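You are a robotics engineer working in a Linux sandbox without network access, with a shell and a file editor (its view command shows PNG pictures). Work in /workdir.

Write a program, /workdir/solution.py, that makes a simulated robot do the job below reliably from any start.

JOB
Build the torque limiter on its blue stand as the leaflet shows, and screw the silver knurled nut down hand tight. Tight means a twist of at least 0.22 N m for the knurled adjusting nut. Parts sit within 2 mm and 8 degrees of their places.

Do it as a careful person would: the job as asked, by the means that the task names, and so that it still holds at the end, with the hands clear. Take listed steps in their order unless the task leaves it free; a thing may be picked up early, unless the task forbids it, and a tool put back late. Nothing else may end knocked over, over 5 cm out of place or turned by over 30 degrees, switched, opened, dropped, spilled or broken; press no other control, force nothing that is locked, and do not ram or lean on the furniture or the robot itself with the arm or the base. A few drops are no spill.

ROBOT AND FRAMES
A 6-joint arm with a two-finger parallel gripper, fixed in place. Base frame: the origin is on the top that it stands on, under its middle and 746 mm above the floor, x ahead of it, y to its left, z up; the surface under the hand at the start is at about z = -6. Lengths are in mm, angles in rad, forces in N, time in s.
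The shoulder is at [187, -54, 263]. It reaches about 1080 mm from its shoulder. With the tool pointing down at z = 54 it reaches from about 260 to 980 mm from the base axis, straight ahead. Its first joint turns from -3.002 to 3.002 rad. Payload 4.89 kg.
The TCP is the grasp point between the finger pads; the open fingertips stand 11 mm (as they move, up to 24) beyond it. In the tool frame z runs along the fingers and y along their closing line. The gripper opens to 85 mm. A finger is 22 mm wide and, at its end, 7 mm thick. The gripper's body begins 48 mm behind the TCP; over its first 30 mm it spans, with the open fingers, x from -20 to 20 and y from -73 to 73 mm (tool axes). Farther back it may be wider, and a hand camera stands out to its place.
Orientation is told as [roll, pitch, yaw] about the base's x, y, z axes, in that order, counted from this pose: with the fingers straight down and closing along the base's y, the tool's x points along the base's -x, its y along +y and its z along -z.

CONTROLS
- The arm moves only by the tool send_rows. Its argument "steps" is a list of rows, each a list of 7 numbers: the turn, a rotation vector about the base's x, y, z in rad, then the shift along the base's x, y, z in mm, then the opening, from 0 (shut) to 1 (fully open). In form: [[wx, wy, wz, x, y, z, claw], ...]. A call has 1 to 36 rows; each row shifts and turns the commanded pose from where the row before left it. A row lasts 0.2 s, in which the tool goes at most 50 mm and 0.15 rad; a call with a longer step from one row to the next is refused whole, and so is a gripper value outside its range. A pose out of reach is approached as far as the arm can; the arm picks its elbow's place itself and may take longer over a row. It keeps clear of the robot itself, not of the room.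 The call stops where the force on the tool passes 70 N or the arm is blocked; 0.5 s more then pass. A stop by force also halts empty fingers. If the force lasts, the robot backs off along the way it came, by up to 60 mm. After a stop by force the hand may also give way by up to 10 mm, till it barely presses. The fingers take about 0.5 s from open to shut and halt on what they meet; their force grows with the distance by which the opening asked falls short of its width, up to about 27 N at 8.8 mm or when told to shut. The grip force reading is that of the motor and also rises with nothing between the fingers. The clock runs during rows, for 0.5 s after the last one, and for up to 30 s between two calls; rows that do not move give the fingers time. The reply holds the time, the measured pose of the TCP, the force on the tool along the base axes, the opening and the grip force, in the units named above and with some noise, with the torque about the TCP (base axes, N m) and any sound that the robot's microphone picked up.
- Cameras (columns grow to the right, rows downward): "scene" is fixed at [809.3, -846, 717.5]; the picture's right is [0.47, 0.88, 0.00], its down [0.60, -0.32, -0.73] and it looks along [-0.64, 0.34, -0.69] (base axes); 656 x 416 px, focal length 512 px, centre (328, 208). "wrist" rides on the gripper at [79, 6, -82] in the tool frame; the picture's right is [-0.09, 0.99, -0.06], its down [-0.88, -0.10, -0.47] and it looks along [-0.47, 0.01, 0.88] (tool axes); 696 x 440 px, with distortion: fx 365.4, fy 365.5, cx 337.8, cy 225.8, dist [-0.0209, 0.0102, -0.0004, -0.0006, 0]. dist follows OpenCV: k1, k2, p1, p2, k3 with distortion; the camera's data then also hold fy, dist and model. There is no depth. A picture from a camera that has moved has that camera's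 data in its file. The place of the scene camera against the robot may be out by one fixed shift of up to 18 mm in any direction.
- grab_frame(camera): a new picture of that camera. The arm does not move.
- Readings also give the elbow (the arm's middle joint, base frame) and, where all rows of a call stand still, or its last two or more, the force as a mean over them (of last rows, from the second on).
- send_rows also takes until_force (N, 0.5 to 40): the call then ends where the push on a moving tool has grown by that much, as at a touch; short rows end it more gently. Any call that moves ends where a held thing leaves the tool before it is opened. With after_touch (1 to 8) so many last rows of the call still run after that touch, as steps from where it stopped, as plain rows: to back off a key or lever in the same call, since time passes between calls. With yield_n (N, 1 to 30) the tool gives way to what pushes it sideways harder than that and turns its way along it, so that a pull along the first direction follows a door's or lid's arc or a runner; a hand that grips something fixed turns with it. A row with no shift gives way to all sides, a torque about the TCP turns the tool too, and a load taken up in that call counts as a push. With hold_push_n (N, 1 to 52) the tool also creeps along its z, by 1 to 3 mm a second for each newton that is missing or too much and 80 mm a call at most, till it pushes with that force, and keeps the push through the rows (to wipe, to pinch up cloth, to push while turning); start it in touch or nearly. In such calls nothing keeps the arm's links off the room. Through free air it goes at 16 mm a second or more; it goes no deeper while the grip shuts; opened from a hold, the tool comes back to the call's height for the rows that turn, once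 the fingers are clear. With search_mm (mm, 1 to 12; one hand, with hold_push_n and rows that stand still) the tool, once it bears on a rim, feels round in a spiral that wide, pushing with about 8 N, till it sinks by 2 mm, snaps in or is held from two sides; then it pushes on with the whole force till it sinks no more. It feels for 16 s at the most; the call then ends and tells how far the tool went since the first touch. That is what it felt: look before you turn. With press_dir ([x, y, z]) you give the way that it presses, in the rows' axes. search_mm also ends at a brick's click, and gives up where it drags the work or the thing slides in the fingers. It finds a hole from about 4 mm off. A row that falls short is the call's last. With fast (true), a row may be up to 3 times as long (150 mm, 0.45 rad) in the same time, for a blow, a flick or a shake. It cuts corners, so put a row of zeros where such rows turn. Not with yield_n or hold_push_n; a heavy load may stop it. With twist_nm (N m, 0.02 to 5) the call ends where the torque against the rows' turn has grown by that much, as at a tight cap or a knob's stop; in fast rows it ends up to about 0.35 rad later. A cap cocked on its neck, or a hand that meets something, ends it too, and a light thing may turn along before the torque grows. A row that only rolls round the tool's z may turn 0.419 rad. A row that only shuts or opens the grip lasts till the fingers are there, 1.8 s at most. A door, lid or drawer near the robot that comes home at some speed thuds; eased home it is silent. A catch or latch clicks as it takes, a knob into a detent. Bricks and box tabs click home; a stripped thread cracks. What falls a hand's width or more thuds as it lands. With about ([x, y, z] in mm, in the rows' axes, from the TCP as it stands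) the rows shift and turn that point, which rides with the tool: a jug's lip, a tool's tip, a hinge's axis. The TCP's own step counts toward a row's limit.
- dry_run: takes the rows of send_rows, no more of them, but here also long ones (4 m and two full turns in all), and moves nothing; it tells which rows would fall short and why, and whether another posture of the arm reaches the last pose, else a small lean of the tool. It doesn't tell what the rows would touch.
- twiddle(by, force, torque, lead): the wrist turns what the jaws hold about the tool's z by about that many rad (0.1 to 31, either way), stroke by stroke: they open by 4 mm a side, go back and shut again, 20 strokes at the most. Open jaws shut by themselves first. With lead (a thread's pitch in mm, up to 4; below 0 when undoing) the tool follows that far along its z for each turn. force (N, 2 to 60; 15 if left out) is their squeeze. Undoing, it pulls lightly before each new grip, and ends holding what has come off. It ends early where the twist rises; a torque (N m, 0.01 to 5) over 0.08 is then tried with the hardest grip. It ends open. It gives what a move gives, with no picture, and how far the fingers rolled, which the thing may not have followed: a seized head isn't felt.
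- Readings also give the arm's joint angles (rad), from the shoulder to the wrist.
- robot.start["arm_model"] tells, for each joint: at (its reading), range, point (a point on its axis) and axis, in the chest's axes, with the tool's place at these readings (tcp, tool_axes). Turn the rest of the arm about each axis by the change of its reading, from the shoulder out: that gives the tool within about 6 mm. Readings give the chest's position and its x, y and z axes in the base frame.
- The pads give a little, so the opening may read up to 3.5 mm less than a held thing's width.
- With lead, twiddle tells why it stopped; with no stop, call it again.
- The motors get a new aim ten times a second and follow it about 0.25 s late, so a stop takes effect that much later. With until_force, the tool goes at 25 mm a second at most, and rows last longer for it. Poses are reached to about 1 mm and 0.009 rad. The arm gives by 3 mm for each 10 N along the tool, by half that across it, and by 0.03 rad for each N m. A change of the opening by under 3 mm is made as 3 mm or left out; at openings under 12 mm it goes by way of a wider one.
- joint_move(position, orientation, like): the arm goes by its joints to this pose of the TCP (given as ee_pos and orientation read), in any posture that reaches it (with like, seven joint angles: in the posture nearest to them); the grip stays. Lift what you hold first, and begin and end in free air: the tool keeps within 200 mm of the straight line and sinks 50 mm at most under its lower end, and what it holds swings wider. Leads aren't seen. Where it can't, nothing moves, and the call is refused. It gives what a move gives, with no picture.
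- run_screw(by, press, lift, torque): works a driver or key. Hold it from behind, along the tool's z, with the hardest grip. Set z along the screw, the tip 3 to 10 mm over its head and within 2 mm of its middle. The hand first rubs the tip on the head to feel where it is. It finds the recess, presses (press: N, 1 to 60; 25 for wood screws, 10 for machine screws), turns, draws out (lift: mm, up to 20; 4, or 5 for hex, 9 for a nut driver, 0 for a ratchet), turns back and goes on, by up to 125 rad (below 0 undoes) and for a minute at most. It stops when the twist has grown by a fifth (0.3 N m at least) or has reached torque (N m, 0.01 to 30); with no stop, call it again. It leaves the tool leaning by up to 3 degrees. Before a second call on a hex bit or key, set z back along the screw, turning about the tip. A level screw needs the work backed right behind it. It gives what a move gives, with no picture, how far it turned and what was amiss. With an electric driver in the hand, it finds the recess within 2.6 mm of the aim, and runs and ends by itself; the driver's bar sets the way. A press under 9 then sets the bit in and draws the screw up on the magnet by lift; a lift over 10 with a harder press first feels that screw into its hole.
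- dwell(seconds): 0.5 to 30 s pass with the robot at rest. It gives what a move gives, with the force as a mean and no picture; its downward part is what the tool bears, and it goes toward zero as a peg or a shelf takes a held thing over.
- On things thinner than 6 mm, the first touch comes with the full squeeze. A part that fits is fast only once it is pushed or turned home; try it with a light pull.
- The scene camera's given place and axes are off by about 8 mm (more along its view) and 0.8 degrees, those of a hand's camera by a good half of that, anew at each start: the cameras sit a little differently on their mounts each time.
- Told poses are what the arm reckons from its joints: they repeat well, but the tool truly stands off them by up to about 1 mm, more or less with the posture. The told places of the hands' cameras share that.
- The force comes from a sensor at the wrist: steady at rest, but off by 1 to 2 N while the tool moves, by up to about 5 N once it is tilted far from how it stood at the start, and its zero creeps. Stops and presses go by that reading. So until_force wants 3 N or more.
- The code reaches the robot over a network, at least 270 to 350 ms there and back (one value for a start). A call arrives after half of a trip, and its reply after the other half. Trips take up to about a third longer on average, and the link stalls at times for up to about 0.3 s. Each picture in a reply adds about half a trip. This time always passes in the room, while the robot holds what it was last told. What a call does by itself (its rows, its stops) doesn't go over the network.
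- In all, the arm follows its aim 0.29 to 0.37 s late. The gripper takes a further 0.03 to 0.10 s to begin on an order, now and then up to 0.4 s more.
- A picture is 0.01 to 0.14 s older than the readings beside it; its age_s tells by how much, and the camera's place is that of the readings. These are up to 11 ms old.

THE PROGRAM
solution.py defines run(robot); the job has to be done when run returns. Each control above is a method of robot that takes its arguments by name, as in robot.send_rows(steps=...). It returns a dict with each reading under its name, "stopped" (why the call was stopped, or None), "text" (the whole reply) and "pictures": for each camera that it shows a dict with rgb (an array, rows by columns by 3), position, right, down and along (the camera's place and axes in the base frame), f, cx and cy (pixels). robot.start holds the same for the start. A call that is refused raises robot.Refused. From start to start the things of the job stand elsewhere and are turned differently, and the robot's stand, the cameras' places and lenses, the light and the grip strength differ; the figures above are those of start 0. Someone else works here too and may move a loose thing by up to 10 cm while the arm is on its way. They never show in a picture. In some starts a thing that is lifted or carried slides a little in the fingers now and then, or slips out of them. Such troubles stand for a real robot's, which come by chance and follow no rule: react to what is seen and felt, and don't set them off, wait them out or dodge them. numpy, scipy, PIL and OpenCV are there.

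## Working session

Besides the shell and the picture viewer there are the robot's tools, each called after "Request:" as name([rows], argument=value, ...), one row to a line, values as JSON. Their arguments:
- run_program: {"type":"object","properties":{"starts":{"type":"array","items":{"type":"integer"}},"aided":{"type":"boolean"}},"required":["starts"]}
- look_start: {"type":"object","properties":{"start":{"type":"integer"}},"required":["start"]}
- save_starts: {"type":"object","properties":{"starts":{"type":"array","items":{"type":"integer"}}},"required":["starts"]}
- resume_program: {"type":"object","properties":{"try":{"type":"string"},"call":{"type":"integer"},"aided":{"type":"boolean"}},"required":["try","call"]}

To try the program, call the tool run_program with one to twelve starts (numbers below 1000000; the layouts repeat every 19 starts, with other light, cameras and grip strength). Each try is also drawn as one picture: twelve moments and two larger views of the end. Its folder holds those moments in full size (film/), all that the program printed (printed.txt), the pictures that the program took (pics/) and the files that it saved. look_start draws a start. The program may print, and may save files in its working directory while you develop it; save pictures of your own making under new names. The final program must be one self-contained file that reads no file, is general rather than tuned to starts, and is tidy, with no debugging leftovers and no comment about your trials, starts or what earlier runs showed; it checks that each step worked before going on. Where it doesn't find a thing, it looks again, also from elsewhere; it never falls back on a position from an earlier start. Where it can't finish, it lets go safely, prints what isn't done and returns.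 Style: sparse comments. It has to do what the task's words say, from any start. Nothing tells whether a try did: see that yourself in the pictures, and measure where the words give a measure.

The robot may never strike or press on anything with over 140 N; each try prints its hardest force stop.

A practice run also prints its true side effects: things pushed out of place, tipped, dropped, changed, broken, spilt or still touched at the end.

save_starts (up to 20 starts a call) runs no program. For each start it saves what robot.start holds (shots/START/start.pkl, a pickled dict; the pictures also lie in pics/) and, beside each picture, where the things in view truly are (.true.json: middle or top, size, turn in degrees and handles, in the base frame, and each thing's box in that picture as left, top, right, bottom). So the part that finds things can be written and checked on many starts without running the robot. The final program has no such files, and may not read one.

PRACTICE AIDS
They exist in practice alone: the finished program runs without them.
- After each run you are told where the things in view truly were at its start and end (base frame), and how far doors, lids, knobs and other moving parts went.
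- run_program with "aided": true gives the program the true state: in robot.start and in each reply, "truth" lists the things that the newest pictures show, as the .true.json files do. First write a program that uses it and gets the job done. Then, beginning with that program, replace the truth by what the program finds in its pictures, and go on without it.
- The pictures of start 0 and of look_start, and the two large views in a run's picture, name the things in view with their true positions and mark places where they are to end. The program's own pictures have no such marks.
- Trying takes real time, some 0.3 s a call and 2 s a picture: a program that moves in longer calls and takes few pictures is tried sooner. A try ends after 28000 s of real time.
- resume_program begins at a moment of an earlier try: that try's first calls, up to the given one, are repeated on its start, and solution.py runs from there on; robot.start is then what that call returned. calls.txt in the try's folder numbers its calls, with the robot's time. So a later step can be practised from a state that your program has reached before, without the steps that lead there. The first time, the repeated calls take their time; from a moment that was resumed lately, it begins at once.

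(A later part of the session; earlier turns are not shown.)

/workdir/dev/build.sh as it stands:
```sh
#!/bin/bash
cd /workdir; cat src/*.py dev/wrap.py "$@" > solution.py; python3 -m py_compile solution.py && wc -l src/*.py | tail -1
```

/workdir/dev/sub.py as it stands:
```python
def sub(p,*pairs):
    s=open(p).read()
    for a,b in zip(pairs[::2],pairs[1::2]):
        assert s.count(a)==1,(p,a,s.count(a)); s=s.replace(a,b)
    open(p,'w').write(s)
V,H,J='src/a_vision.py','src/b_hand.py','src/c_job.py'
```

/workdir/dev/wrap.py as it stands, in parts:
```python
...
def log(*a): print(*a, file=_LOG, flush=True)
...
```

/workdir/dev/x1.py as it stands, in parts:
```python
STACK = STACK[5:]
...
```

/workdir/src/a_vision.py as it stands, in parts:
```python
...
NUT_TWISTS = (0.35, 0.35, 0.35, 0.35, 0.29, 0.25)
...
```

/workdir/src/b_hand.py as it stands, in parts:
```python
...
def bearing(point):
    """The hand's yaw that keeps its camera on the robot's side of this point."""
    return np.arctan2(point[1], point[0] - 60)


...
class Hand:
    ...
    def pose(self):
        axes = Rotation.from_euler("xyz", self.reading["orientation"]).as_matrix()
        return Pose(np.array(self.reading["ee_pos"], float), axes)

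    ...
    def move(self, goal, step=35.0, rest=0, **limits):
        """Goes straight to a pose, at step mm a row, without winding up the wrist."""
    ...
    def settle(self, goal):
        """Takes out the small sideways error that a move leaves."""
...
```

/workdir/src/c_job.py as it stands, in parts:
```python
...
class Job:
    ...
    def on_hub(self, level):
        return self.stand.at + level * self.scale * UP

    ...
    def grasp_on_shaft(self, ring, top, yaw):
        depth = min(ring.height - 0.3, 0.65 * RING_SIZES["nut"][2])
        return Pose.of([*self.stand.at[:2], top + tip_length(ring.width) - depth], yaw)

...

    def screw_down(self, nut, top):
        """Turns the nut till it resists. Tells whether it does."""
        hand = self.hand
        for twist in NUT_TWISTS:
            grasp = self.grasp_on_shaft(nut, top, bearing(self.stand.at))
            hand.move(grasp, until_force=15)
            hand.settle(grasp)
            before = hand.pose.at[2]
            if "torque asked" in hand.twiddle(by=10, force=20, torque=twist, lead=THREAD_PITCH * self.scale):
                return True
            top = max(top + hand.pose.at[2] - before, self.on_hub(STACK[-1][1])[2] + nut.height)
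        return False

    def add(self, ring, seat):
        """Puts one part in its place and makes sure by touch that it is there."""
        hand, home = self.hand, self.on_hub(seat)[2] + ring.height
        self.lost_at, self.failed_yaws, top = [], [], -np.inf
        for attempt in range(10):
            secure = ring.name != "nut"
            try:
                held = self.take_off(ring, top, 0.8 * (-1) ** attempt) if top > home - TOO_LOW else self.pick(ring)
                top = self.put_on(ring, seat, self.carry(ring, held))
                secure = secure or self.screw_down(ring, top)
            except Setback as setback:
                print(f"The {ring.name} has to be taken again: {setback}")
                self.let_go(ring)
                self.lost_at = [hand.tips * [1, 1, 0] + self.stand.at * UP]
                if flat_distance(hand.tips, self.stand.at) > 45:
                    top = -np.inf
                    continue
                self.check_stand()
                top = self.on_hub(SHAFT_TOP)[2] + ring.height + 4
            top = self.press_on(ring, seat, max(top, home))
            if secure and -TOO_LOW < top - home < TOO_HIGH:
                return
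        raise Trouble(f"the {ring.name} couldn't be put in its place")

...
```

```bash
cd /workdir && python3 - <<'E'
exec(open('dev/sub.py').read())
sub(J,
'''    def screw_down(self, nut, top):
        """Turns the nut till it resists. Tells whether it does."""
        hand = self.hand
        for twist in NUT_TWISTS:
            grasp = self.grasp_on_shaft(nut, top, bearing(self.stand.at))
            hand.move(grasp, until_force=15)
            hand.settle(grasp)
            before = hand.pose.at[2]
''','''    def screw_down(self, nut, home):
        """Turns the nut till it resists. Tells whether it does."""
        hand = self.hand
        grasp = self.grasp_on_shaft(nut, home + 2, bearing(self.stand.at))
        for twist in NUT_TWISTS:
            hand.move(grasp, until_force=15)
            hand.settle(grasp)
''','''            top = max(top + hand.pose.at[2] - before, self.on_hub(STACK[-1][1])[2] + nut.height)
''','','self.screw_down(ring, top)','self.screw_down(ring, home)')
E
dev/build.sh
```

```text
 1094 total
```

Request:
run_program(starts=[162,163,164,165,166,167,168,169,170,171,172,173])

```text
start 162: the program ran to its end; ended at 738 s after 290 calls; force stops 0; side effects: none; picture: runs/023_start162/film.png
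truly, at the start (base frame, mm): limiter stand middle [494.0, -107.0, 35.0], turned 158.0 degrees; friction lining middle [633.0, -37.0, 22.0], turned 39.0 degrees; bronze centre bush middle [701.0, 14.0, 23.0], turned 39.0 degrees; plate sprocket middle [684.0, -104.0, 23.0], turned -128.0 degrees; friction lining middle [734.0, -173.0, 22.0], turned 42.0 degrees; pressure plate middle [751.0, -53.0, 23.0], turned 70.0 degrees; knurled adjusting nut middle [617.0, -268.0, 5.0], turned 13.0 degrees; coupling stand middle [302.0, -219.0, 46.0], turned -168.0 degrees; parts board middle [717.0, -78.0, 10.0], turned -143.0 degrees; new spider middle [126.0, -170.0, 17.0], turned -168.0 degrees
truly, at the end (base frame, mm): limiter stand middle [493.0, -106.0, 35.0], turned 159.0 degrees; plate sprocket middle [494.0, -107.0, 51.0], turned -147.0 degrees; friction lining middle [494.0, -106.0, 55.0], turned 62.0 degrees; pressure plate middle [493.0, -106.0, 60.0], turned -21.0 degrees; knurled adjusting nut middle [493.0, -106.0, 70.0], turned 98.0 degrees; coupling stand middle [302.0, -219.0, 46.0], turned -168.0 degrees; parts board middle [717.0, -79.0, 10.0], turned -143.0 degrees; limiter leaflet middle [703.0, -417.0, 131.0], turned -169.0 degrees; upper coupling hub middle [144.0, -250.0, 28.0], turned -168.0 degrees; new spider middle [126.0, -170.0, 17.0], turned -168.0 degrees
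The bush has to be taken again: stopped in row 2: the held thing left the tool; the commanded pose is now the measured one
The bush has to be taken again: stopped in row 4: the held thing left the tool; the commanded pose is now the measured one
The torque limiter is built and its nut is tight.

start 163: the program ran to its end; ended at 626 s after 249 calls; force stops 0; side effects: none; picture: runs/023_start163/film.png
truly, at the start (base frame, mm): limiter stand middle [571.0, -236.0, 35.0], turned 67.0 degrees; friction lining middle [719.0, -135.0, 21.0], turned 16.0 degrees; bronze centre bush middle [808.0, -131.0, 22.0], turned 0.0 degrees; plate sprocket middle [721.0, -222.0, 22.0], turned 172.0 degrees; friction lining middle [724.0, -315.0, 21.0], turned 156.0 degrees; pressure plate middle [811.0, -220.0, 22.0], turned 19.0 degrees; knurled adjusting nut middle [909.0, -219.0, 3.0], turned 101.0 degrees; coupling leaflet middle [259.0, -571.0, 130.0], turned -174.0 degrees; upper coupling hub middle [193.0, -285.0, 26.0], turned -174.0 degrees; scrap tray middle [161.0, -412.0, 8.0], turned -174.0 degrees; coupling stand middle [374.0, -281.0, 44.0], turned 176.0 degrees; new spider middle [184.0, -202.0, 15.0], turned -174.0 degrees; parts board middle [144.0, -248.0, 5.0], turned -174.0 degrees; cracked spider middle [90.0, -204.0, 15.0], turned -174.0 degrees
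truly, at the end (base frame, mm): limiter stand middle [570.0, -236.0, 35.0], turned 67.0 degrees; friction lining middle [571.0, -235.0, 57.0], turned 1.0 degrees; plate sprocket middle [571.0, -236.0, 52.0], turned 160.0 degrees; pressure plate middle [570.0, -235.0, 62.0], turned 68.0 degrees; knurled adjusting nut middle [570.0, -236.0, 73.0], turned -84.0 degrees; coupling stand middle [374.0, -281.0, 44.0], turned 176.0 degrees; parts board middle [767.0, -222.0, 9.0], turned -178.0 degrees; limiter leaflet middle [731.0, -494.0, 130.0], turned -173.0 degrees; upper coupling hub middle [193.0, -285.0, 26.0], turned -174.0 degrees; new spider middle [184.0, -202.0, 15.0], turned -174.0 degrees
The torque limiter is built and its nut is tight.

start 164: the program ran to its end; ended at 621 s after 256 calls; force stops 0; side effects: none; picture: runs/023_start164/film.png
truly, at the start (base frame, mm): limiter stand middle [471.0, -107.0, 31.0], turned -40.0 degrees; friction lining middle [672.0, -191.0, 18.0], turned 170.0 degrees; bronze centre bush middle [767.0, -22.0, 19.0], turned 171.0 degrees; plate sprocket middle [676.0, -106.0, 19.0], turned 18.0 degrees; friction lining middle [764.0, -110.0, 18.0], turned 175.0 degrees; pressure plate middle [680.0, -19.0, 19.0], turned -149.0 degrees; knurled adjusting nut middle [546.0, -317.0, 1.0], turned 96.0 degrees; limiter leaflet middle [664.0, -461.0, 122.0], turned -168.0 degrees; coupling stand middle [298.0, -268.0, 44.0], turned 175.0 degrees; parts board middle [720.0, -107.0, 6.0], turned 178.0 degrees; coupling leaflet middle [197.0, -564.0, 122.0], turned -171.0 degrees
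truly, at the end (base frame, mm): limiter stand middle [469.0, -106.0, 31.0], turned -40.0 degrees; friction lining middle [469.0, -106.0, 53.0], turned 156.0 degrees; plate sprocket middle [470.0, -107.0, 48.0], turned -6.0 degrees; pressure plate middle [470.0, -106.0, 58.0], turned 139.0 degrees; knurled adjusting nut middle [469.0, -106.0, 68.0], turned 27.0 degrees; coupling stand middle [298.0, -268.0, 44.0], turned 175.0 degrees; parts board middle [720.0, -107.0, 6.0], turned 178.0 degrees; limiter leaflet middle [664.0, -461.0, 122.0], turned -168.0 degrees; new spider middle [103.0, -198.0, 13.0], turned -171.0 degrees; upper coupling hub middle [117.0, -282.0, 22.0], turned -171.0 degrees
The torque limiter is built and its nut is tight.

start 165: the program ran to its end; ended at 617 s after 235 calls; force stops 0; side effects: none; picture: runs/023_start165/film.png
truly, at the start (base frame, mm): limiter stand middle [542.0, -157.0, 38.0], turned -26.0 degrees; friction lining middle [692.0, -31.0, 24.0], turned 14.0 degrees; bronze centre bush middle [787.0, -6.0, 25.0], turned -163.0 degrees; plate sprocket middle [716.0, -123.0, 25.0], turned -161.0 degrees; friction lining middle [809.0, -101.0, 24.0], turned 7.0 degrees; pressure plate middle [738.0, -221.0, 25.0], turned 52.0 degrees; knurled adjusting nut middle [828.0, 18.0, 17.0], turned 90.0 degrees; limiter leaflet middle [721.0, -401.0, 134.0], turned -169.0 degrees; coupling leaflet middle [277.0, -516.0, 134.0], turned -168.0 degrees; coupling stand middle [340.0, -197.0, 44.0], turned -172.0 degrees; scrap tray middle [165.0, -367.0, 9.0], turned -168.0 degrees; upper coupling hub middle [181.0, -235.0, 24.0], turned -168.0 degrees
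truly, at the end (base frame, mm): limiter stand middle [541.0, -157.0, 38.0], turned -26.0 degrees; friction lining middle [541.0, -157.0, 63.0], turned 3.0 degrees; plate sprocket middle [542.0, -158.0, 57.0], turned -176.0 degrees; pressure plate middle [541.0, -157.0, 68.0], turned -27.0 degrees; knurled adjusting nut middle [541.0, -157.0, 80.0], turned 60.0 degrees; coupling stand middle [340.0, -197.0, 44.0], turned -172.0 degrees; parts board middle [763.0, -112.0, 10.0], turned -166.0 degrees; limiter leaflet middle [721.0, -401.0, 134.0], turned -169.0 degrees; upper coupling hub middle [181.0, -235.0, 24.0], turned -168.0 degrees; new spider middle [165.0, -158.0, 15.0], turned -168.0 degrees
The torque limiter is built and its nut is tight.

start 166: the program ran to its end; ended at 663 s after 268 calls; force stops 0; side effects: none; picture: runs/023_start166/film.png
truly, at the start (base frame, mm): limiter stand middle [878.0, 127.0, 32.0], turned -79.0 degrees; friction lining middle [711.0, -132.0, 18.0], turned -11.0 degrees; bronze centre bush middle [617.0, -132.0, 19.0], turned -177.0 degrees; plate sprocket middle [712.0, -38.0, 19.0], turned 2.0 degrees; friction lining middle [618.0, -38.0, 18.0], turned 11.0 degrees; pressure plate middle [711.0, 55.0, 19.0], turned 57.0 degrees; knurled adjusting nut middle [551.0, 54.0, 3.0], turned -17.0 degrees; parts board middle [665.0, -38.0, 5.0], turned 0.0 degrees; wooden mallet middle [407.0, 162.0, 23.0], turned 81.0 degrees
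truly, at the end (base frame, mm): limiter stand middle [878.0, 127.0, 32.0], turned -79.0 degrees; plate sprocket middle [878.0, 127.0, 50.0], turned 15.0 degrees; friction lining middle [878.0, 127.0, 56.0], turned 23.0 degrees; pressure plate middle [877.0, 127.0, 61.0], turned 100.0 degrees; knurled adjusting nut middle [878.0, 127.0, 72.0], turned 103.0 degrees; coupling stand middle [1054.0, 83.0, 42.0], turned 7.0 degrees; limiter leaflet middle [732.0, 324.0, 115.0], turned 15.0 degrees; parts board middle [665.0, -37.0, 5.0], turned -1.0 degrees; coupling leaflet middle [1149.0, 400.0, 115.0], turned 9.0 degrees
The nut has to be taken again: stopped in row 6: the held thing left the tool; the commanded pose is now the measured one
The torque limiter is built and its nut is tight.

start 167: the program ran to its end; ended at 669 s after 281 calls; force stops 0; side effects: none; picture: runs/023_start167/film.png
truly, at the start (base frame, mm): limiter stand middle [206.0, 429.0, 33.0], turned 31.0 degrees; friction lining middle [60.0, 544.0, 20.0], turned 125.0 degrees; bronze centre bush middle [36.0, 631.0, 21.0], turned 118.0 degrees; plate sprocket middle [146.0, 567.0, 21.0], turned 84.0 degrees; friction lining middle [234.0, 587.0, 20.0], turned -69.0 degrees; pressure plate middle [123.0, 654.0, 21.0], turned 154.0 degrees; knurled adjusting nut middle [74.0, 738.0, 2.0], turned 22.0 degrees; parts board middle [135.0, 610.0, 7.0], turned -75.0 degrees
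truly, at the end (base frame, mm): limiter stand middle [205.0, 428.0, 33.0], turned 31.0 degrees; friction lining middle [205.0, 428.0, 56.0], turned 103.0 degrees; plate sprocket middle [205.0, 429.0, 51.0], turned 67.0 degrees; pressure plate middle [205.0, 428.0, 61.0], turned 32.0 degrees; knurled adjusting nut middle [205.0, 428.0, 72.0], turned 12.0 degrees; coupling stand middle [254.0, 270.0, 42.0], turned -65.0 degrees; parts board middle [135.0, 611.0, 7.0], turned -75.0 degrees; limiter leaflet middle [420.0, 626.0, 129.0], turned -79.0 degrees; upper coupling hub middle [265.0, 73.0, 25.0], turned -78.0 degrees; new spider middle [177.0, 54.0, 15.0], turned -78.0 degrees; coupling leaflet middle [541.0, 165.0, 129.0], turned -78.0 degrees
The plate has to be taken again: stopped in row 6: the held thing left the tool; the commanded pose is now the measured one
The nut has to be taken again: it isn't between the fingers
The torque limiter is built and its nut is tight.

start 168: the program ran to its end; ended at 634 s after 239 calls; force stops 0; side effects: none; picture: runs/023_start168/film.png
truly, at the start (base frame, mm): limiter stand middle [767.0, -417.0, 39.0], turned 70.0 degrees; friction lining middle [546.0, -378.0, 25.0], turned -28.0 degrees; bronze centre bush middle [485.0, -307.0, 26.0], turned -59.0 degrees; plate sprocket middle [619.0, -316.0, 26.0], turned -45.0 degrees; friction lining middle [690.0, -251.0, 25.0], turned 115.0 degrees; pressure plate middle [558.0, -244.0, 26.0], turned -7.0 degrees; knurled adjusting nut middle [481.0, -384.0, 16.0], turned -173.0 degrees; parts board middle [588.0, -280.0, 12.0], turned -49.0 degrees; limiter leaflet middle [828.0, -113.0, 135.0], turned -43.0 degrees; wooden mallet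 middle [577.0, 67.0, 30.0], turned 65.0 degrees
truly, at the end (base frame, mm): limiter stand middle [767.0, -417.0, 39.0], turned 70.0 degrees; plate sprocket middle [766.0, -417.0, 58.0], turned -54.0 degrees; friction lining middle [767.0, -417.0, 63.0], turned 109.0 degrees; pressure plate middle [767.0, -417.0, 68.0], turned 70.0 degrees; knurled adjusting nut middle [767.0, -417.0, 80.0], turned 179.0 degrees; coupling stand middle [895.0, -560.0, 45.0], turned -39.0 degrees; parts board middle [588.0, -280.0, 12.0], turned -49.0 degrees; limiter leaflet middle [828.0, -113.0, 135.0], turned -43.0 degrees; upper coupling hub middle [999.0, -668.0, 26.0], turned -43.0 degrees; new spider middle [939.0, -732.0, 18.0], turned -43.0 degrees; coupling leaflet middle [1172.0, -434.0, 135.0], turned -43.0 degrees; parts board middle [1003.0, -732.0, 8.0], turned -43.0 degrees; scrap tray middle [1116.0, -611.0, 9.0], turned -43.0 degrees
The torque limiter is built and its nut is tight.

start 169: the program ran to its end; ended at 615 s after 247 calls; force stops 0; side effects: none; picture: runs/023_start169/film.png
truly, at the start (base frame, mm): limiter stand middle [909.0, 52.0, 32.0], turned -142.0 degrees; friction lining middle [714.0, -95.0, 20.0], turned 178.0 degrees; bronze centre bush middle [630.0, -102.0, 21.0], turned 8.0 degrees; plate sprocket middle [706.0, -10.0, 21.0], turned -170.0 degrees; friction lining middle [698.0, 71.0, 20.0], turned -173.0 degrees; pressure plate middle [623.0, -18.0, 21.0], turned -132.0 degrees; knurled adjusting nut middle [708.0, -173.0, 3.0], turned -111.0 degrees; limiter leaflet middle [702.0, 276.0, 126.0], turned 13.0 degrees; wooden mallet middle [428.0, 157.0, 27.0], turned 117.0 degrees; parts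 board middle [664.0, -14.0, 8.0], turned 5.0 degrees; lid middle [234.0, 166.0, 137.0], turned -14.0 degrees; bench oil can middle [234.0, 166.0, 70.0], turned -14.0 degrees
truly, at the end (base frame, mm): limiter stand middle [908.0, 51.0, 32.0], turned -142.0 degrees; plate sprocket middle [908.0, 51.0, 48.0], turned -179.0 degrees; friction lining middle [909.0, 51.0, 53.0], turned -178.0 degrees; pressure plate middle [908.0, 51.0, 58.0], turned -142.0 degrees; knurled adjusting nut middle [908.0, 51.0, 68.0], turned 102.0 degrees; coupling stand middle [1096.0, 78.0, 45.0], turned 14.0 degrees; parts board middle [664.0, -14.0, 8.0], turned 5.0 degrees; limiter leaflet middle [702.0, 276.0, 126.0], turned 13.0 degrees; upper coupling hub middle [1249.0, 116.0, 27.0], turned 14.0 degrees; new spider middle [1271.0, 30.0, 17.0], turned 14.0 degrees; coupling leaflet middle [1147.0, 388.0, 126.0], turned 14.0 degrees; parts board middle [1306.0, 84.0, 6.0], turned 14.0 degrees
The torque limiter is built and its nut is tight.

start 170: the program ran to its end; ended at 554 s after 230 calls; force stops 0; side effects: none; picture: runs/023_start170/film.png
truly, at the start (base frame, mm): limiter stand middle [69.0, 882.0, 36.0], turned 18.0 degrees; friction lining middle [186.0, 674.0, 23.0], turned -88.0 degrees; bronze centre bush middle [185.0, 584.0, 23.0], turned -73.0 degrees; plate sprocket middle [97.0, 676.0, 24.0], turned 71.0 degrees; friction lining middle [94.0, 585.0, 23.0], turned -83.0 degrees; pressure plate middle [8.0, 677.0, 24.0], turned 125.0 degrees; knurled adjusting nut middle [271.0, 663.0, 5.0], turned -63.0 degrees; lid middle [-160.0, 222.0, 138.0], turned 107.0 degrees; wooden mallet middle [-57.0, 377.0, 26.0], turned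 -172.0 degrees; bench oil can middle [-160.0, 222.0, 71.0], turned 107.0 degrees; limiter leaflet middle [-183.0, 699.0, 129.0], turned 95.0 degrees; parts board middle [96.0, 630.0, 10.0], turned 89.0 degrees
truly, at the end (base frame, mm): limiter stand middle [69.0, 881.0, 36.0], turned 18.0 degrees; plate sprocket middle [68.0, 882.0, 53.0], turned 67.0 degrees; friction lining middle [68.0, 881.0, 58.0], turned -80.0 degrees; pressure plate middle [69.0, 881.0, 63.0], turned -162.0 degrees; knurled adjusting nut middle [69.0, 881.0, 74.0], turned -18.0 degrees; coupling stand middle [76.0, 1059.0, 45.0], turned 94.0 degrees; parts board middle [96.0, 630.0, 10.0], turned 89.0 degrees; limiter leaflet middle [-183.0, 699.0, 129.0], turned 95.0 degrees; upper coupling hub middle [66.0, 1218.0, 26.0], turned 94.0 degrees; new spider middle [151.0, 1225.0, 17.0], turned 94.0 degrees; coupling leaflet middle [-221.0, 1162.0, 129.0], turned 94.0 degrees; parts board middle [105.0, 1267.0, 7.0], turned 94.0 degrees; scrap tray middle [-59.0, 1254.0, 8.0], turned 94.0 degrees
The torque limiter is built and its nut is tight.

start 171: the program ran to its end; ended at 585 s after 254 calls; force stops 0; side effects: none; picture: runs/023_start171/film.png
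truly, at the start (base frame, mm): limiter stand middle [174.0, -526.0, 34.0], turned -176.0 degrees; friction lining middle [406.0, -602.0, 20.0], turned -40.0 degrees; bronze centre bush middle [471.0, -666.0, 21.0], turned -32.0 degrees; plate sprocket middle [343.0, -666.0, 21.0], turned -45.0 degrees; friction lining middle [406.0, -730.0, 20.0], turned 155.0 degrees; pressure plate middle [279.0, -733.0, 21.0], turned -32.0 degrees; knurled adjusting nut middle [110.0, -666.0, 2.0], turned 91.0 degrees; limiter leaflet middle [82.0, -859.0, 128.0], turned 137.0 degrees; coupling leaflet middle [-284.0, -528.0, 128.0], turned 139.0 degrees
truly, at the end (base frame, mm): limiter stand middle [174.0, -526.0, 34.0], turned -176.0 degrees; friction lining middle [174.0, -526.0, 56.0], turned -73.0 degrees; plate sprocket middle [174.0, -526.0, 51.0], turned -59.0 degrees; pressure plate middle [174.0, -526.0, 61.0], turned 3.0 degrees; knurled adjusting nut middle [174.0, -526.0, 72.0], turned 118.0 degrees; coupling stand middle [24.0, -415.0, 43.0], turned 138.0 degrees; parts board middle [374.0, -699.0, 7.0], turned 135.0 degrees; limiter leaflet middle [82.0, -859.0, 128.0], turned 137.0 degrees; upper coupling hub middle [-92.0, -307.0, 24.0], turned 138.0 degrees; new spider middle [-34.0, -243.0, 14.0], turned 138.0 degrees; parts board middle [-97.0, -244.0, 4.0], turned 138.0 degrees
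The torque limiter is built and its nut is tight.

start 172: the program ran to its end; ended at 639 s after 251 calls; force stops 0; side effects: none; picture: runs/023_start172/film.png
truly, at the start (base frame, mm): limiter stand middle [548.0, -229.0, 38.0], turned -133.0 degrees; friction lining middle [724.0, -195.0, 24.0], turned -15.0 degrees; bronze centre bush middle [820.0, -188.0, 25.0], turned -4.0 degrees; plate sprocket middle [731.0, -291.0, 25.0], turned -177.0 degrees; friction lining middle [826.0, -283.0, 24.0], turned 25.0 degrees; pressure plate middle [739.0, -388.0, 25.0], turned 53.0 degrees; knurled adjusting nut middle [863.0, -425.0, 18.0], turned 145.0 degrees; coupling stand middle [388.0, -332.0, 47.0], turned 136.0 degrees; upper coupling hub middle [193.0, -307.0, 25.0], turned 176.0 degrees; new spider middle [200.0, -217.0, 18.0], turned 176.0 degrees; parts board middle [149.0, -258.0, 7.0], turned 176.0 degrees; cracked spider middle [102.0, -207.0, 18.0], turned 176.0 degrees; coupling leaflet middle [204.0, -597.0, 136.0], turned 176.0 degrees; scrap tray middle [136.0, -423.0, 9.0], turned 176.0 degrees
truly, at the end (base frame, mm): limiter stand middle [547.0, -229.0, 38.0], turned -133.0 degrees; friction lining middle [548.0, -229.0, 62.0], turned -16.0 degrees; plate sprocket middle [548.0, -229.0, 57.0], turned -173.0 degrees; pressure plate middle [547.0, -229.0, 68.0], turned 47.0 degrees; knurled adjusting nut middle [547.0, -229.0, 79.0], turned -92.0 degrees; coupling stand middle [388.0, -332.0, 47.0], turned 136.0 degrees; parts board middle [779.0, -288.0, 11.0], turned -176.0 degrees; new spider middle [200.0, -217.0, 18.0], turned 176.0 degrees; limiter leaflet middle [673.0, -603.0, 136.0], turned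 176.0 degrees; parts board middle [149.0, -258.0, 7.0], turned 176.0 degrees
The torque limiter is built and its nut is tight.

start 173: the program ran to its end; ended at 611 s after 230 calls; force stops 0; side effects: none; picture: runs/023_start173/film.png
truly, at the start (base frame, mm): limiter stand middle [722.0, -441.0, 34.0], turned 37.0 degrees; friction lining middle [633.0, -296.0, 20.0], turned 173.0 degrees; bronze centre bush middle [451.0, -394.0, 21.0], turned 136.0 degrees; plate sprocket middle [580.0, -370.0, 22.0], turned -19.0 degrees; friction lining middle [505.0, -317.0, 20.0], turned 128.0 degrees; pressure plate middle [529.0, -448.0, 22.0], turned -29.0 degrees; knurled adjusting nut middle [502.0, -515.0, 2.0], turned -49.0 degrees; lid middle [362.0, 130.0, 145.0], turned -66.0 degrees; wooden mallet middle [473.0, -29.0, 25.0], turned 64.0 degrees; bench oil can middle [362.0, 130.0, 74.0], turned -66.0 degrees; limiter leaflet middle [780.0, -145.0, 132.0], turned -33.0 degrees; parts board middle [543.0, -344.0, 8.0], turned -35.0 degrees
truly, at the end (base frame, mm): limiter stand middle [722.0, -441.0, 34.0], turned 37.0 degrees; friction lining middle [722.0, -441.0, 58.0], turned 175.0 degrees; plate sprocket middle [722.0, -441.0, 52.0], turned -7.0 degrees; pressure plate middle [722.0, -441.0, 63.0], turned 38.0 degrees; knurled adjusting nut middle [722.0, -441.0, 74.0], turned -56.0 degrees; parts board middle [543.0, -344.0, 8.0], turned -35.0 degrees; coupling stand middle [869.0, -598.0, 43.0], turned 6.0 degrees; limiter leaflet middle [780.0, -145.0, 132.0], turned -33.0 degrees; upper coupling hub middle [1049.0, -665.0, 22.0], turned -33.0 degrees; new spider middle [1005.0, -733.0, 13.0], turned -33.0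 degrees
The torque limiter is built and its nut is tight.
```

```bash
cd /workdir && python3 dev/sum.py 023 | sed 's/S\[[^]]*\]//g' | cut -c1-400
```

```text
162 L10 cal0.93,0.99 | lin i 87  h92 L4.0 E-0.0 | bus i 84 !!check_stand:'row 2: the held thing left the tool i 90 !!carry:'row 4: the held thing left the tool E-3.6 i 98 h95 L3.3 E-0.7 | spr i 90  h85 L-1.8 E-0.3 | lin i 90  h92 L3.1 E0.1 | pla i 85  h77 L1.8 E-0.1 | nut i 100 h87 L5.4 tw tw tw! E0.0 772s
163 L11 cal0.99,0.96 | lin i 94 h88 L0.9 E-0.6 | bus i 76 h92 L0.4 E-0.9 | spr i 89 h57 L0.9 E-0.6 | lin i 93 h87 L2.8 E-0.4 | pla i 91 h81 L0.2 E-0.6 | nut i 99 h87 L5.6 tw tw tw! E-0.3 669s
164 L12 cal0.96,0.99 | lin i 92 h94 L1.4 E-0.3 | bus i 83 h93 L0.8 E-1.1 | spr i 91 h89 L-0.3 E-0.5 | lin i 89 h95 L2.2 E-0.4 | pla i 93 h82 L1.0 E-0.5 | nut i 100 h90 L5.2 tw tw tw! E-0.3 704s
165 L13 cal1.07,0.93 | lin i 91  h94 L1.7 E-0.2 | bus i 85 h95 L1.1 E-0.9 | spr i 91  h83 L-0.1 E-0.3 | lin i 92  h94(-0.1 0.3 2.0 p-2) L4.5 E-0.3 | pla i 87  h84 L1.5 E-0.4 | nut i 100  h86 L7.7 tw tw tw! E0.1 691s
166 L14 cal1.04,0.98 | lin i 85 h94 L0.4 E-0.4 | bus i 90 h89 L1.0 E-0.7 | spr i 70 h67 L4.1 E-0.5 | lin i 89 h94 L1.1 E-0.4 | pla i 83 h88 L0.3 E-0.3 | nut i 100 T14 THUD !!check_stand:'row 6: the held thing left the tool i 83 h75 L6.2 tw tw tw! E-0.4 676s
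167 L15 cal1.01,0.97 | lin i 91 h63(1.8 0.1 0.4 p6) L2.3 E-0.2 | bus i 82 h92 L0.4 E-0.5 | spr i 90 h77 L0.5 E-0.0 | lin i 89 h90(-0.1 0.3 4.2 p-2) L7.1 E-0.4 | pla i 89 !!check_stand:'row 6: the held thing left the tool i 66 h84 L-1.1 E-0.0 | nut i 96 !!close_on:"it isn't between the fingers") i 99 h82 L4.8 tw tw! E-0.4 685s
168 L16 cal1.05,0.99 | lin i 87 h95 L1.1 E-0.3 | bus i 98 h94 L0.8 E-1.1 | spr i 83 h78 L-1.2 E-0.5 | lin i 92 h94 L2.7 E-0.4 | pla i 93 h89 L-0.3 E-0.4 | nut i 100 T37 h56(-0.1 -0.2 -0.3 p-18) L6.3 tw tw tw! E-0.5 692s
169 L17 cal0.93,0.97 | lin i 96  h94 L1.3 E-0.1 | bus i 95 h93 L0.8 E-0.5 | spr i 81  h77 L-1.4 E-0.3 | lin i 92 h95 L3.0 E-0.1 | pla i 92  h88 L0.6 E-0.5 | nut i 99 h83 L5.0 tw tw tw! E-0.5 711s
170 L18 cal1.00,0.97 | lin i 96 h95 L-1.5 E-0.2 | bus i 97 h93 L1.1 E-0.5 | spr i 73 h76 L-0.2 E-0.5 | lin i 93 h94 L2.6 E-0.5 | pla i 91 h86 L0.4 E-0.3 | nut i 100 h81 L4.7 tw tw! E-0.2 646s
171 L0 cal1.00,0.99 | lin i 88 h94 L1.2 E-0.4 | bus i 81 h92 L1.6 E-0.7 | spr i 90 h69 L0.1 E-0.2 | lin i 88  h88(-0.2 -0.1 5.6 p-2) L8.6 E-0.2 | pla i 89 h77 L-1.4 E-0.2 | nut i 99 h79 L4.5 tw tw! E0.0 594s
172 L1 cal1.07,0.97 | lin i 85 h93 L1.5 E-0.7 | bus i 81 h90 L0.8 E-0.7 | spr i 81 h79 L0.5 E-0.5 | lin i 91 h93 L2.3 E-0.6 | pla i 83 h85 L-0.1 E-0.5 | nut i 99 h85 L6.6 tw tw tw! E-0.3 696s
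173 L2 cal1.03,0.96 | lin i 81 h94(-2.0 -0.6 5.7 p-1) L7.9 E-0.2 | bus i 96 h94 L0.9 E-0.5 | spr i 79 h60 L-1.5 E-0.2 | lin i 85 h94 L2.8 E-0.3 | pla i 86 h89 L0.2 E-0.3 | nut i 99 h77 L4.9 tw tw tw! E-0.2 628s
```

```bash
cd /workdir && cat dev/data.py | head -30; ls runs/021_start153/*.pkl | tail -30 | xargs -n1 basename | tr '\n' ' '; ls runs/023_start168/film; ls pics | head
```

```text
import glob, pickle, json, sys, time
for _f in sorted(glob.glob('/workdir/src/*.py')): exec(compile(open(_f).read(), _f, 'exec'))
np.set_printoptions(precision=2,suppress=True,linewidth=200)
def load(d):
    o=[]
    for f in sorted(glob.glob(d+'/[0-9]*.pkl')):
        k=pickle.load(open(f,'rb')); v=View(k['pic']); v.name=f.split('/')[-1][3:-4]; v.last=k['last']; o.append(v)
    return o
def truth(s):
    t={}
    for x in json.load(open(f'/workdir/shots/{s%19}/pics/000_scene.true.json'))['things']: t.setdefault(x['name'],[]).append(x)
    return t
def hand_of(r): return Pose(np.array(r['ee_pos'],float), Rotation.from_euler('xyz', r['orientation']).as_matrix())
NAMES={'lining':'friction lining','bush':'bronze centre bush','sprocket':'plate sprocket','plate':'pressure plate','nut':'knurled adjusting nut'}
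SETS=(0,1,2,4,6,10,13,14,16,17)
import re
import functools
@functools.lru_cache(None)
def tint_of(d): return np.median([View(pickle.load(open(f,'rb'))['pic']).grey for f in sorted(glob.glob(d+'/*_measure_stand.pkl'))[-4:]],0)
def pk(d,n):
    f=glob.glob(f'{d}/{int(n):03d}_*.pkl')[0]
    k=pickle.load(open(f,'rb')); v=View(k['pic'],k['fix'],None if 'scene' in f or not k['fix'].any() else tint_of(d)); v.k=k; return v
def nums(t): return [float(x) for x in re.findall(r'-?\d+\.?\d*',t)]
048_inspectnut.pkl 049_inspectnut.pkl 050_findnut.pkl 051_findnut.pkl 052_inspectnut.pkl 053_inspectnut.pkl 054_findnut.pkl 055_findnut.pkl 056_inspectnut.pkl 057_inspectnut.pkl 058_findnut.pkl 059_findnut.pkl 060_inspectnut.pkl 061_inspectnut.pkl 062_findnut.pkl 063_findnut.pkl 064_inspectnut.pkl 065_inspectnut.pkl 066_findnut.pkl 067_findnut.pkl 068_inspectnut.pkl 069_inspectnut.pkl 070_findnut.pkl 071_findnut.pkl 072_inspectnut.pkl 073_inspectnut.pkl 074_findnut.pkl 075_findnut.pkl 076_inspectnut.pkl 077_inspectnut.pkl 00_0s.png
01_15s.png
02_46s.png
03_76s.png
04_106s.png
05_138s.png
06_185s.png
07_240s.png
08_300s.png
09_372s.png
10_473s.png
11_634s.png
```

View /workdir/runs/023_start168/film.png

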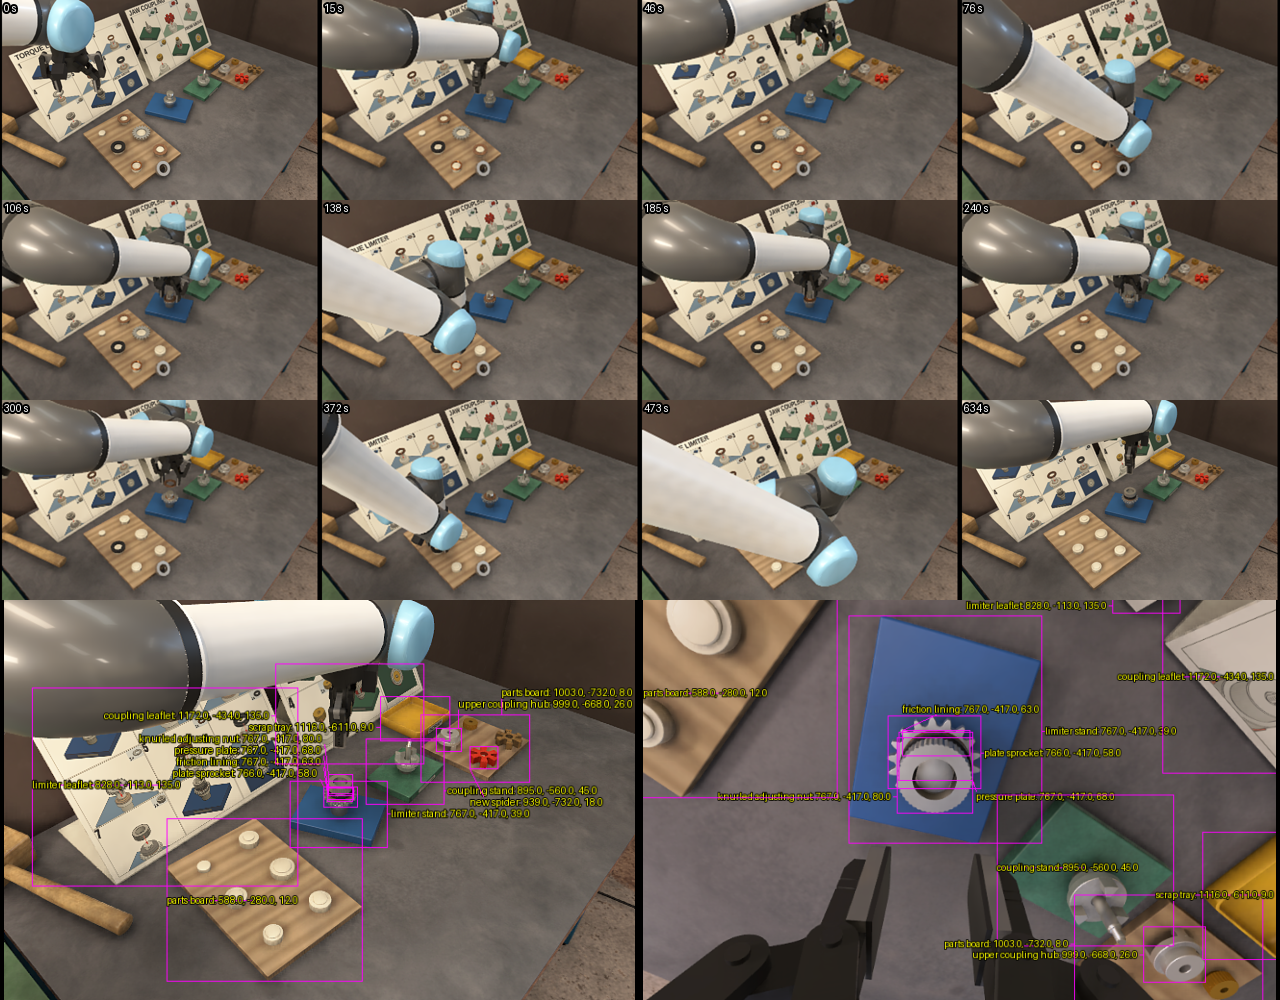

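```bash
cd /workdir && ls runs | head -12 | tr '\n' ' '; python3 - <<'E'
import glob,cv2,numpy as np
best=[]
for f in glob.glob('runs/00[1-4]*/pics/*wrist.png'):
    im=cv2.imread(f); w=(im.min(2)>170).mean(); best.append((w,f))
best.sort(reverse=True); print(best[:6])
ims=[cv2.resize(cv2.imread(f),None,fx=1.4,fy=1.4,interpolation=cv2.INTER_CUBIC) for _,f in best[:2]]
cv2.imwrite('dev/m.png',np.vstack(ims))
E
```

```text
002_start0 003_start0 005_start0 005_start1 005_start10 005_start13 005_start14 005_start16 005_start17 005_start2 005_start4 005_start6 [(np.float64(0.47216235632183906), 'runs/002_start0/pics/007_wrist.png'), (np.float64(0.43368599791013585), 'runs/002_start0/pics/002_wrist.png'), (np.float64(0.39685540752351095), 'runs/002_start0/pics/005_wrist.png'), (np.float64(0.3674340386624869), 'runs/002_start0/pics/010_wrist.png'), (np.float64(0.26486742424242427), 'runs/002_start0/pics/012_wrist.png'), (np.float64(0.10816026645768025), 'runs/003_start0/pics/000_wrist.png')]
```

View /workdir/dev/m.png

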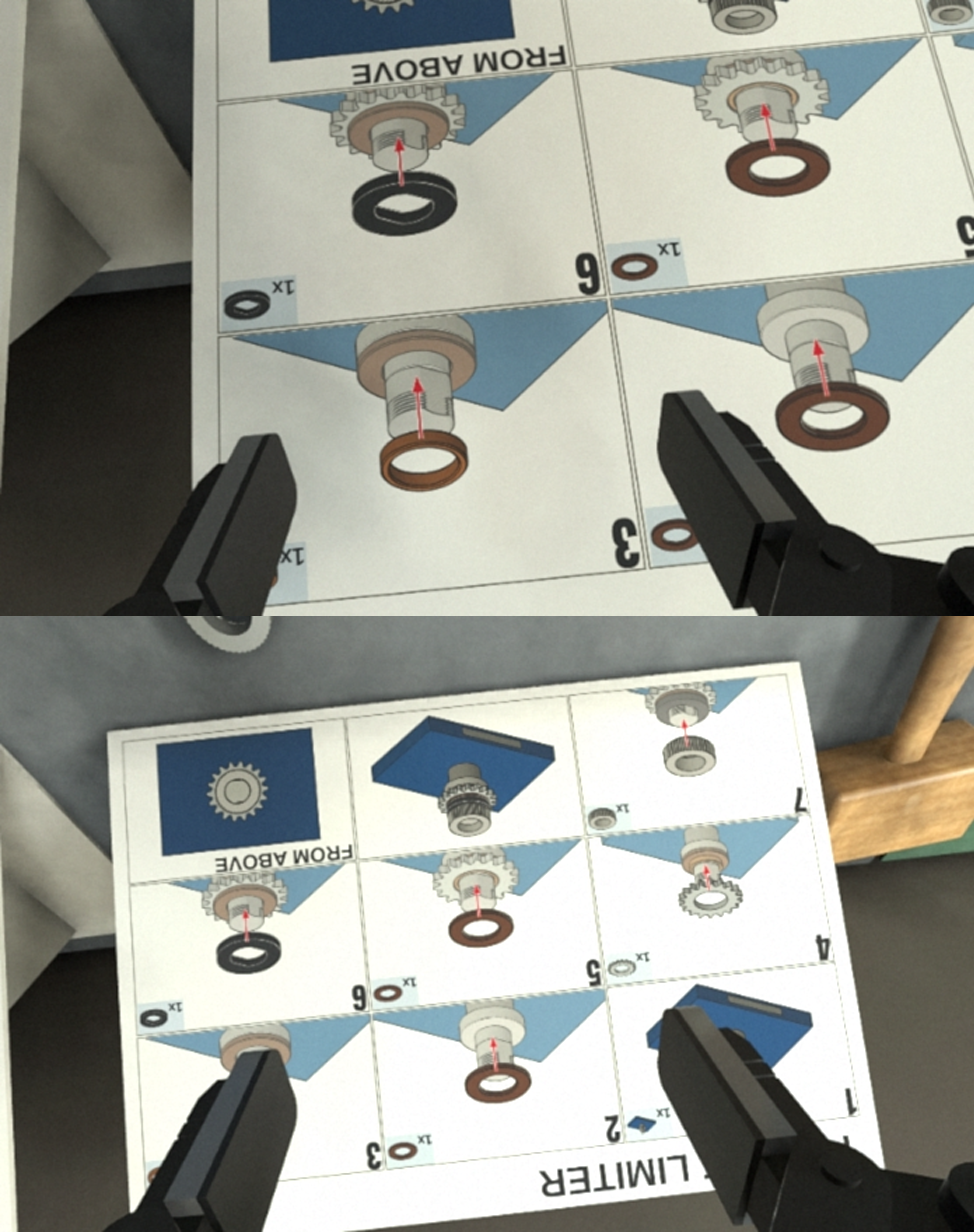

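```bash
cd /workdir && python3 - <<'E'
import glob,cv2,numpy as np,re
outs=[]
for n in (2,5,10,12):
    im=cv2.imread(f'runs/002_start0/pics/{n:03d}_wrist.png'); b,g,r=im.astype(float).transpose(2,0,1)
    m=((b>1.8*r)&(b>50)&(r<70)).astype(np.uint8)
    cs,_=cv2.findContours(m,cv2.RETR_EXTERNAL,cv2.CHAIN_APPROX_NONE)
    for c in cs:
        q=cv2.approxPolyDP(c,4,True)
        if len(q)==4 and cv2.contourArea(q)>3000:
            q=q[:,0].astype(np.float32)
            if np.linalg.norm(q[0]-q[1])<np.linalg.norm(q[1]-q[2]): q=np.roll(q,1,0)
            M=cv2.getPerspectiveTransform(q,np.float32([[0,0],[594,0],[594,434],[0,434]]))
            w=cv2.warpPerspective(im,M,(594,434),flags=cv2.INTER_CUBIC)
            mk=(w[...,2]>110).astype(np.uint8); mk[:60]=0; mk[-60:]=0; mk[:,:100]=0; mk[:,-100:]=0
            ys,xs=np.nonzero(mk)
            if len(xs)<100: continue
            cx,cy=xs.mean(),ys.mean(); a=np.arctan2(ys-cy,xs-cx); rr=np.hypot(ys-cy,xs-cx)
            s=rr>0.8*np.percentile(rr,99)
            print(n,[(k,round(abs(np.exp(1j*k*a[s]).mean()),2),round(np.degrees(np.angle(np.exp(1j*k*a[s]).mean()))/k,1)) for k in (16,17,18,19,20)])
            cv2.line(w,(0,int(cy)),(594,int(cy)),(0,0,255),1); outs.append(w)
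cv2.imwrite('dev/m.png',np.hstack(outs[:2]))
for d in sorted(glob.glob('runs/023_*')):
    L=open(d+'/log.txt').read().split('\n')
    for i,l in enumerate(L):
        if l.startswith('> plan_grasp  sprocket'): seen=float(re.search(r' y(-?[\d.]+)',l).group(1))
        if l.startswith('> put_on  sprocket'):
            hy=float(re.search(r' y(-?[\d.]+)',l).group(1)); j=i+1
            while L[j+1].startswith('     .'): j+=1
            y=np.degrees(float(re.findall(r'\[(.*?)\] F',L[j])[0].split(',')[-1]))
            print(d[-3:],'seen %.1f'%(seen%20),'released %.1f'%((y+hy)%20))
E
```

```text
2 [(16, np.float64(0.02), np.float64(-0.5)), (17, np.float64(0.02), np.float64(-7.0)), (18, np.float64(0.35), np.float64(0.2)), (19, np.float64(0.02), np.float64(-4.6)), (20, np.float64(0.02), np.float64(8.7))]
12 [(16, np.float64(0.03), np.float64(-1.7)), (17, np.float64(0.03), np.float64(-8.8)), (18, np.float64(0.41), np.float64(0.5)), (19, np.float64(0.03), np.float64(-0.7)), (20, np.float64(0.03), np.float64(-8.2))]
162 seen 11.9 released 5.8
163 seen 11.6 released 15.4
164 seen 18.8 released 5.6
165 seen 19.1 released 1.8
166 seen 1.1 released 15.0
167 seen 4.1 released 16.5
168 seen 15.4 released 10.2
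169 seen 10.2 released 2.9
170 seen 10.1 released 9.0
171 seen 14.9 released 2.0
172 seen 2.8 released 14.6
173 seen 0.4 released 6.9
```

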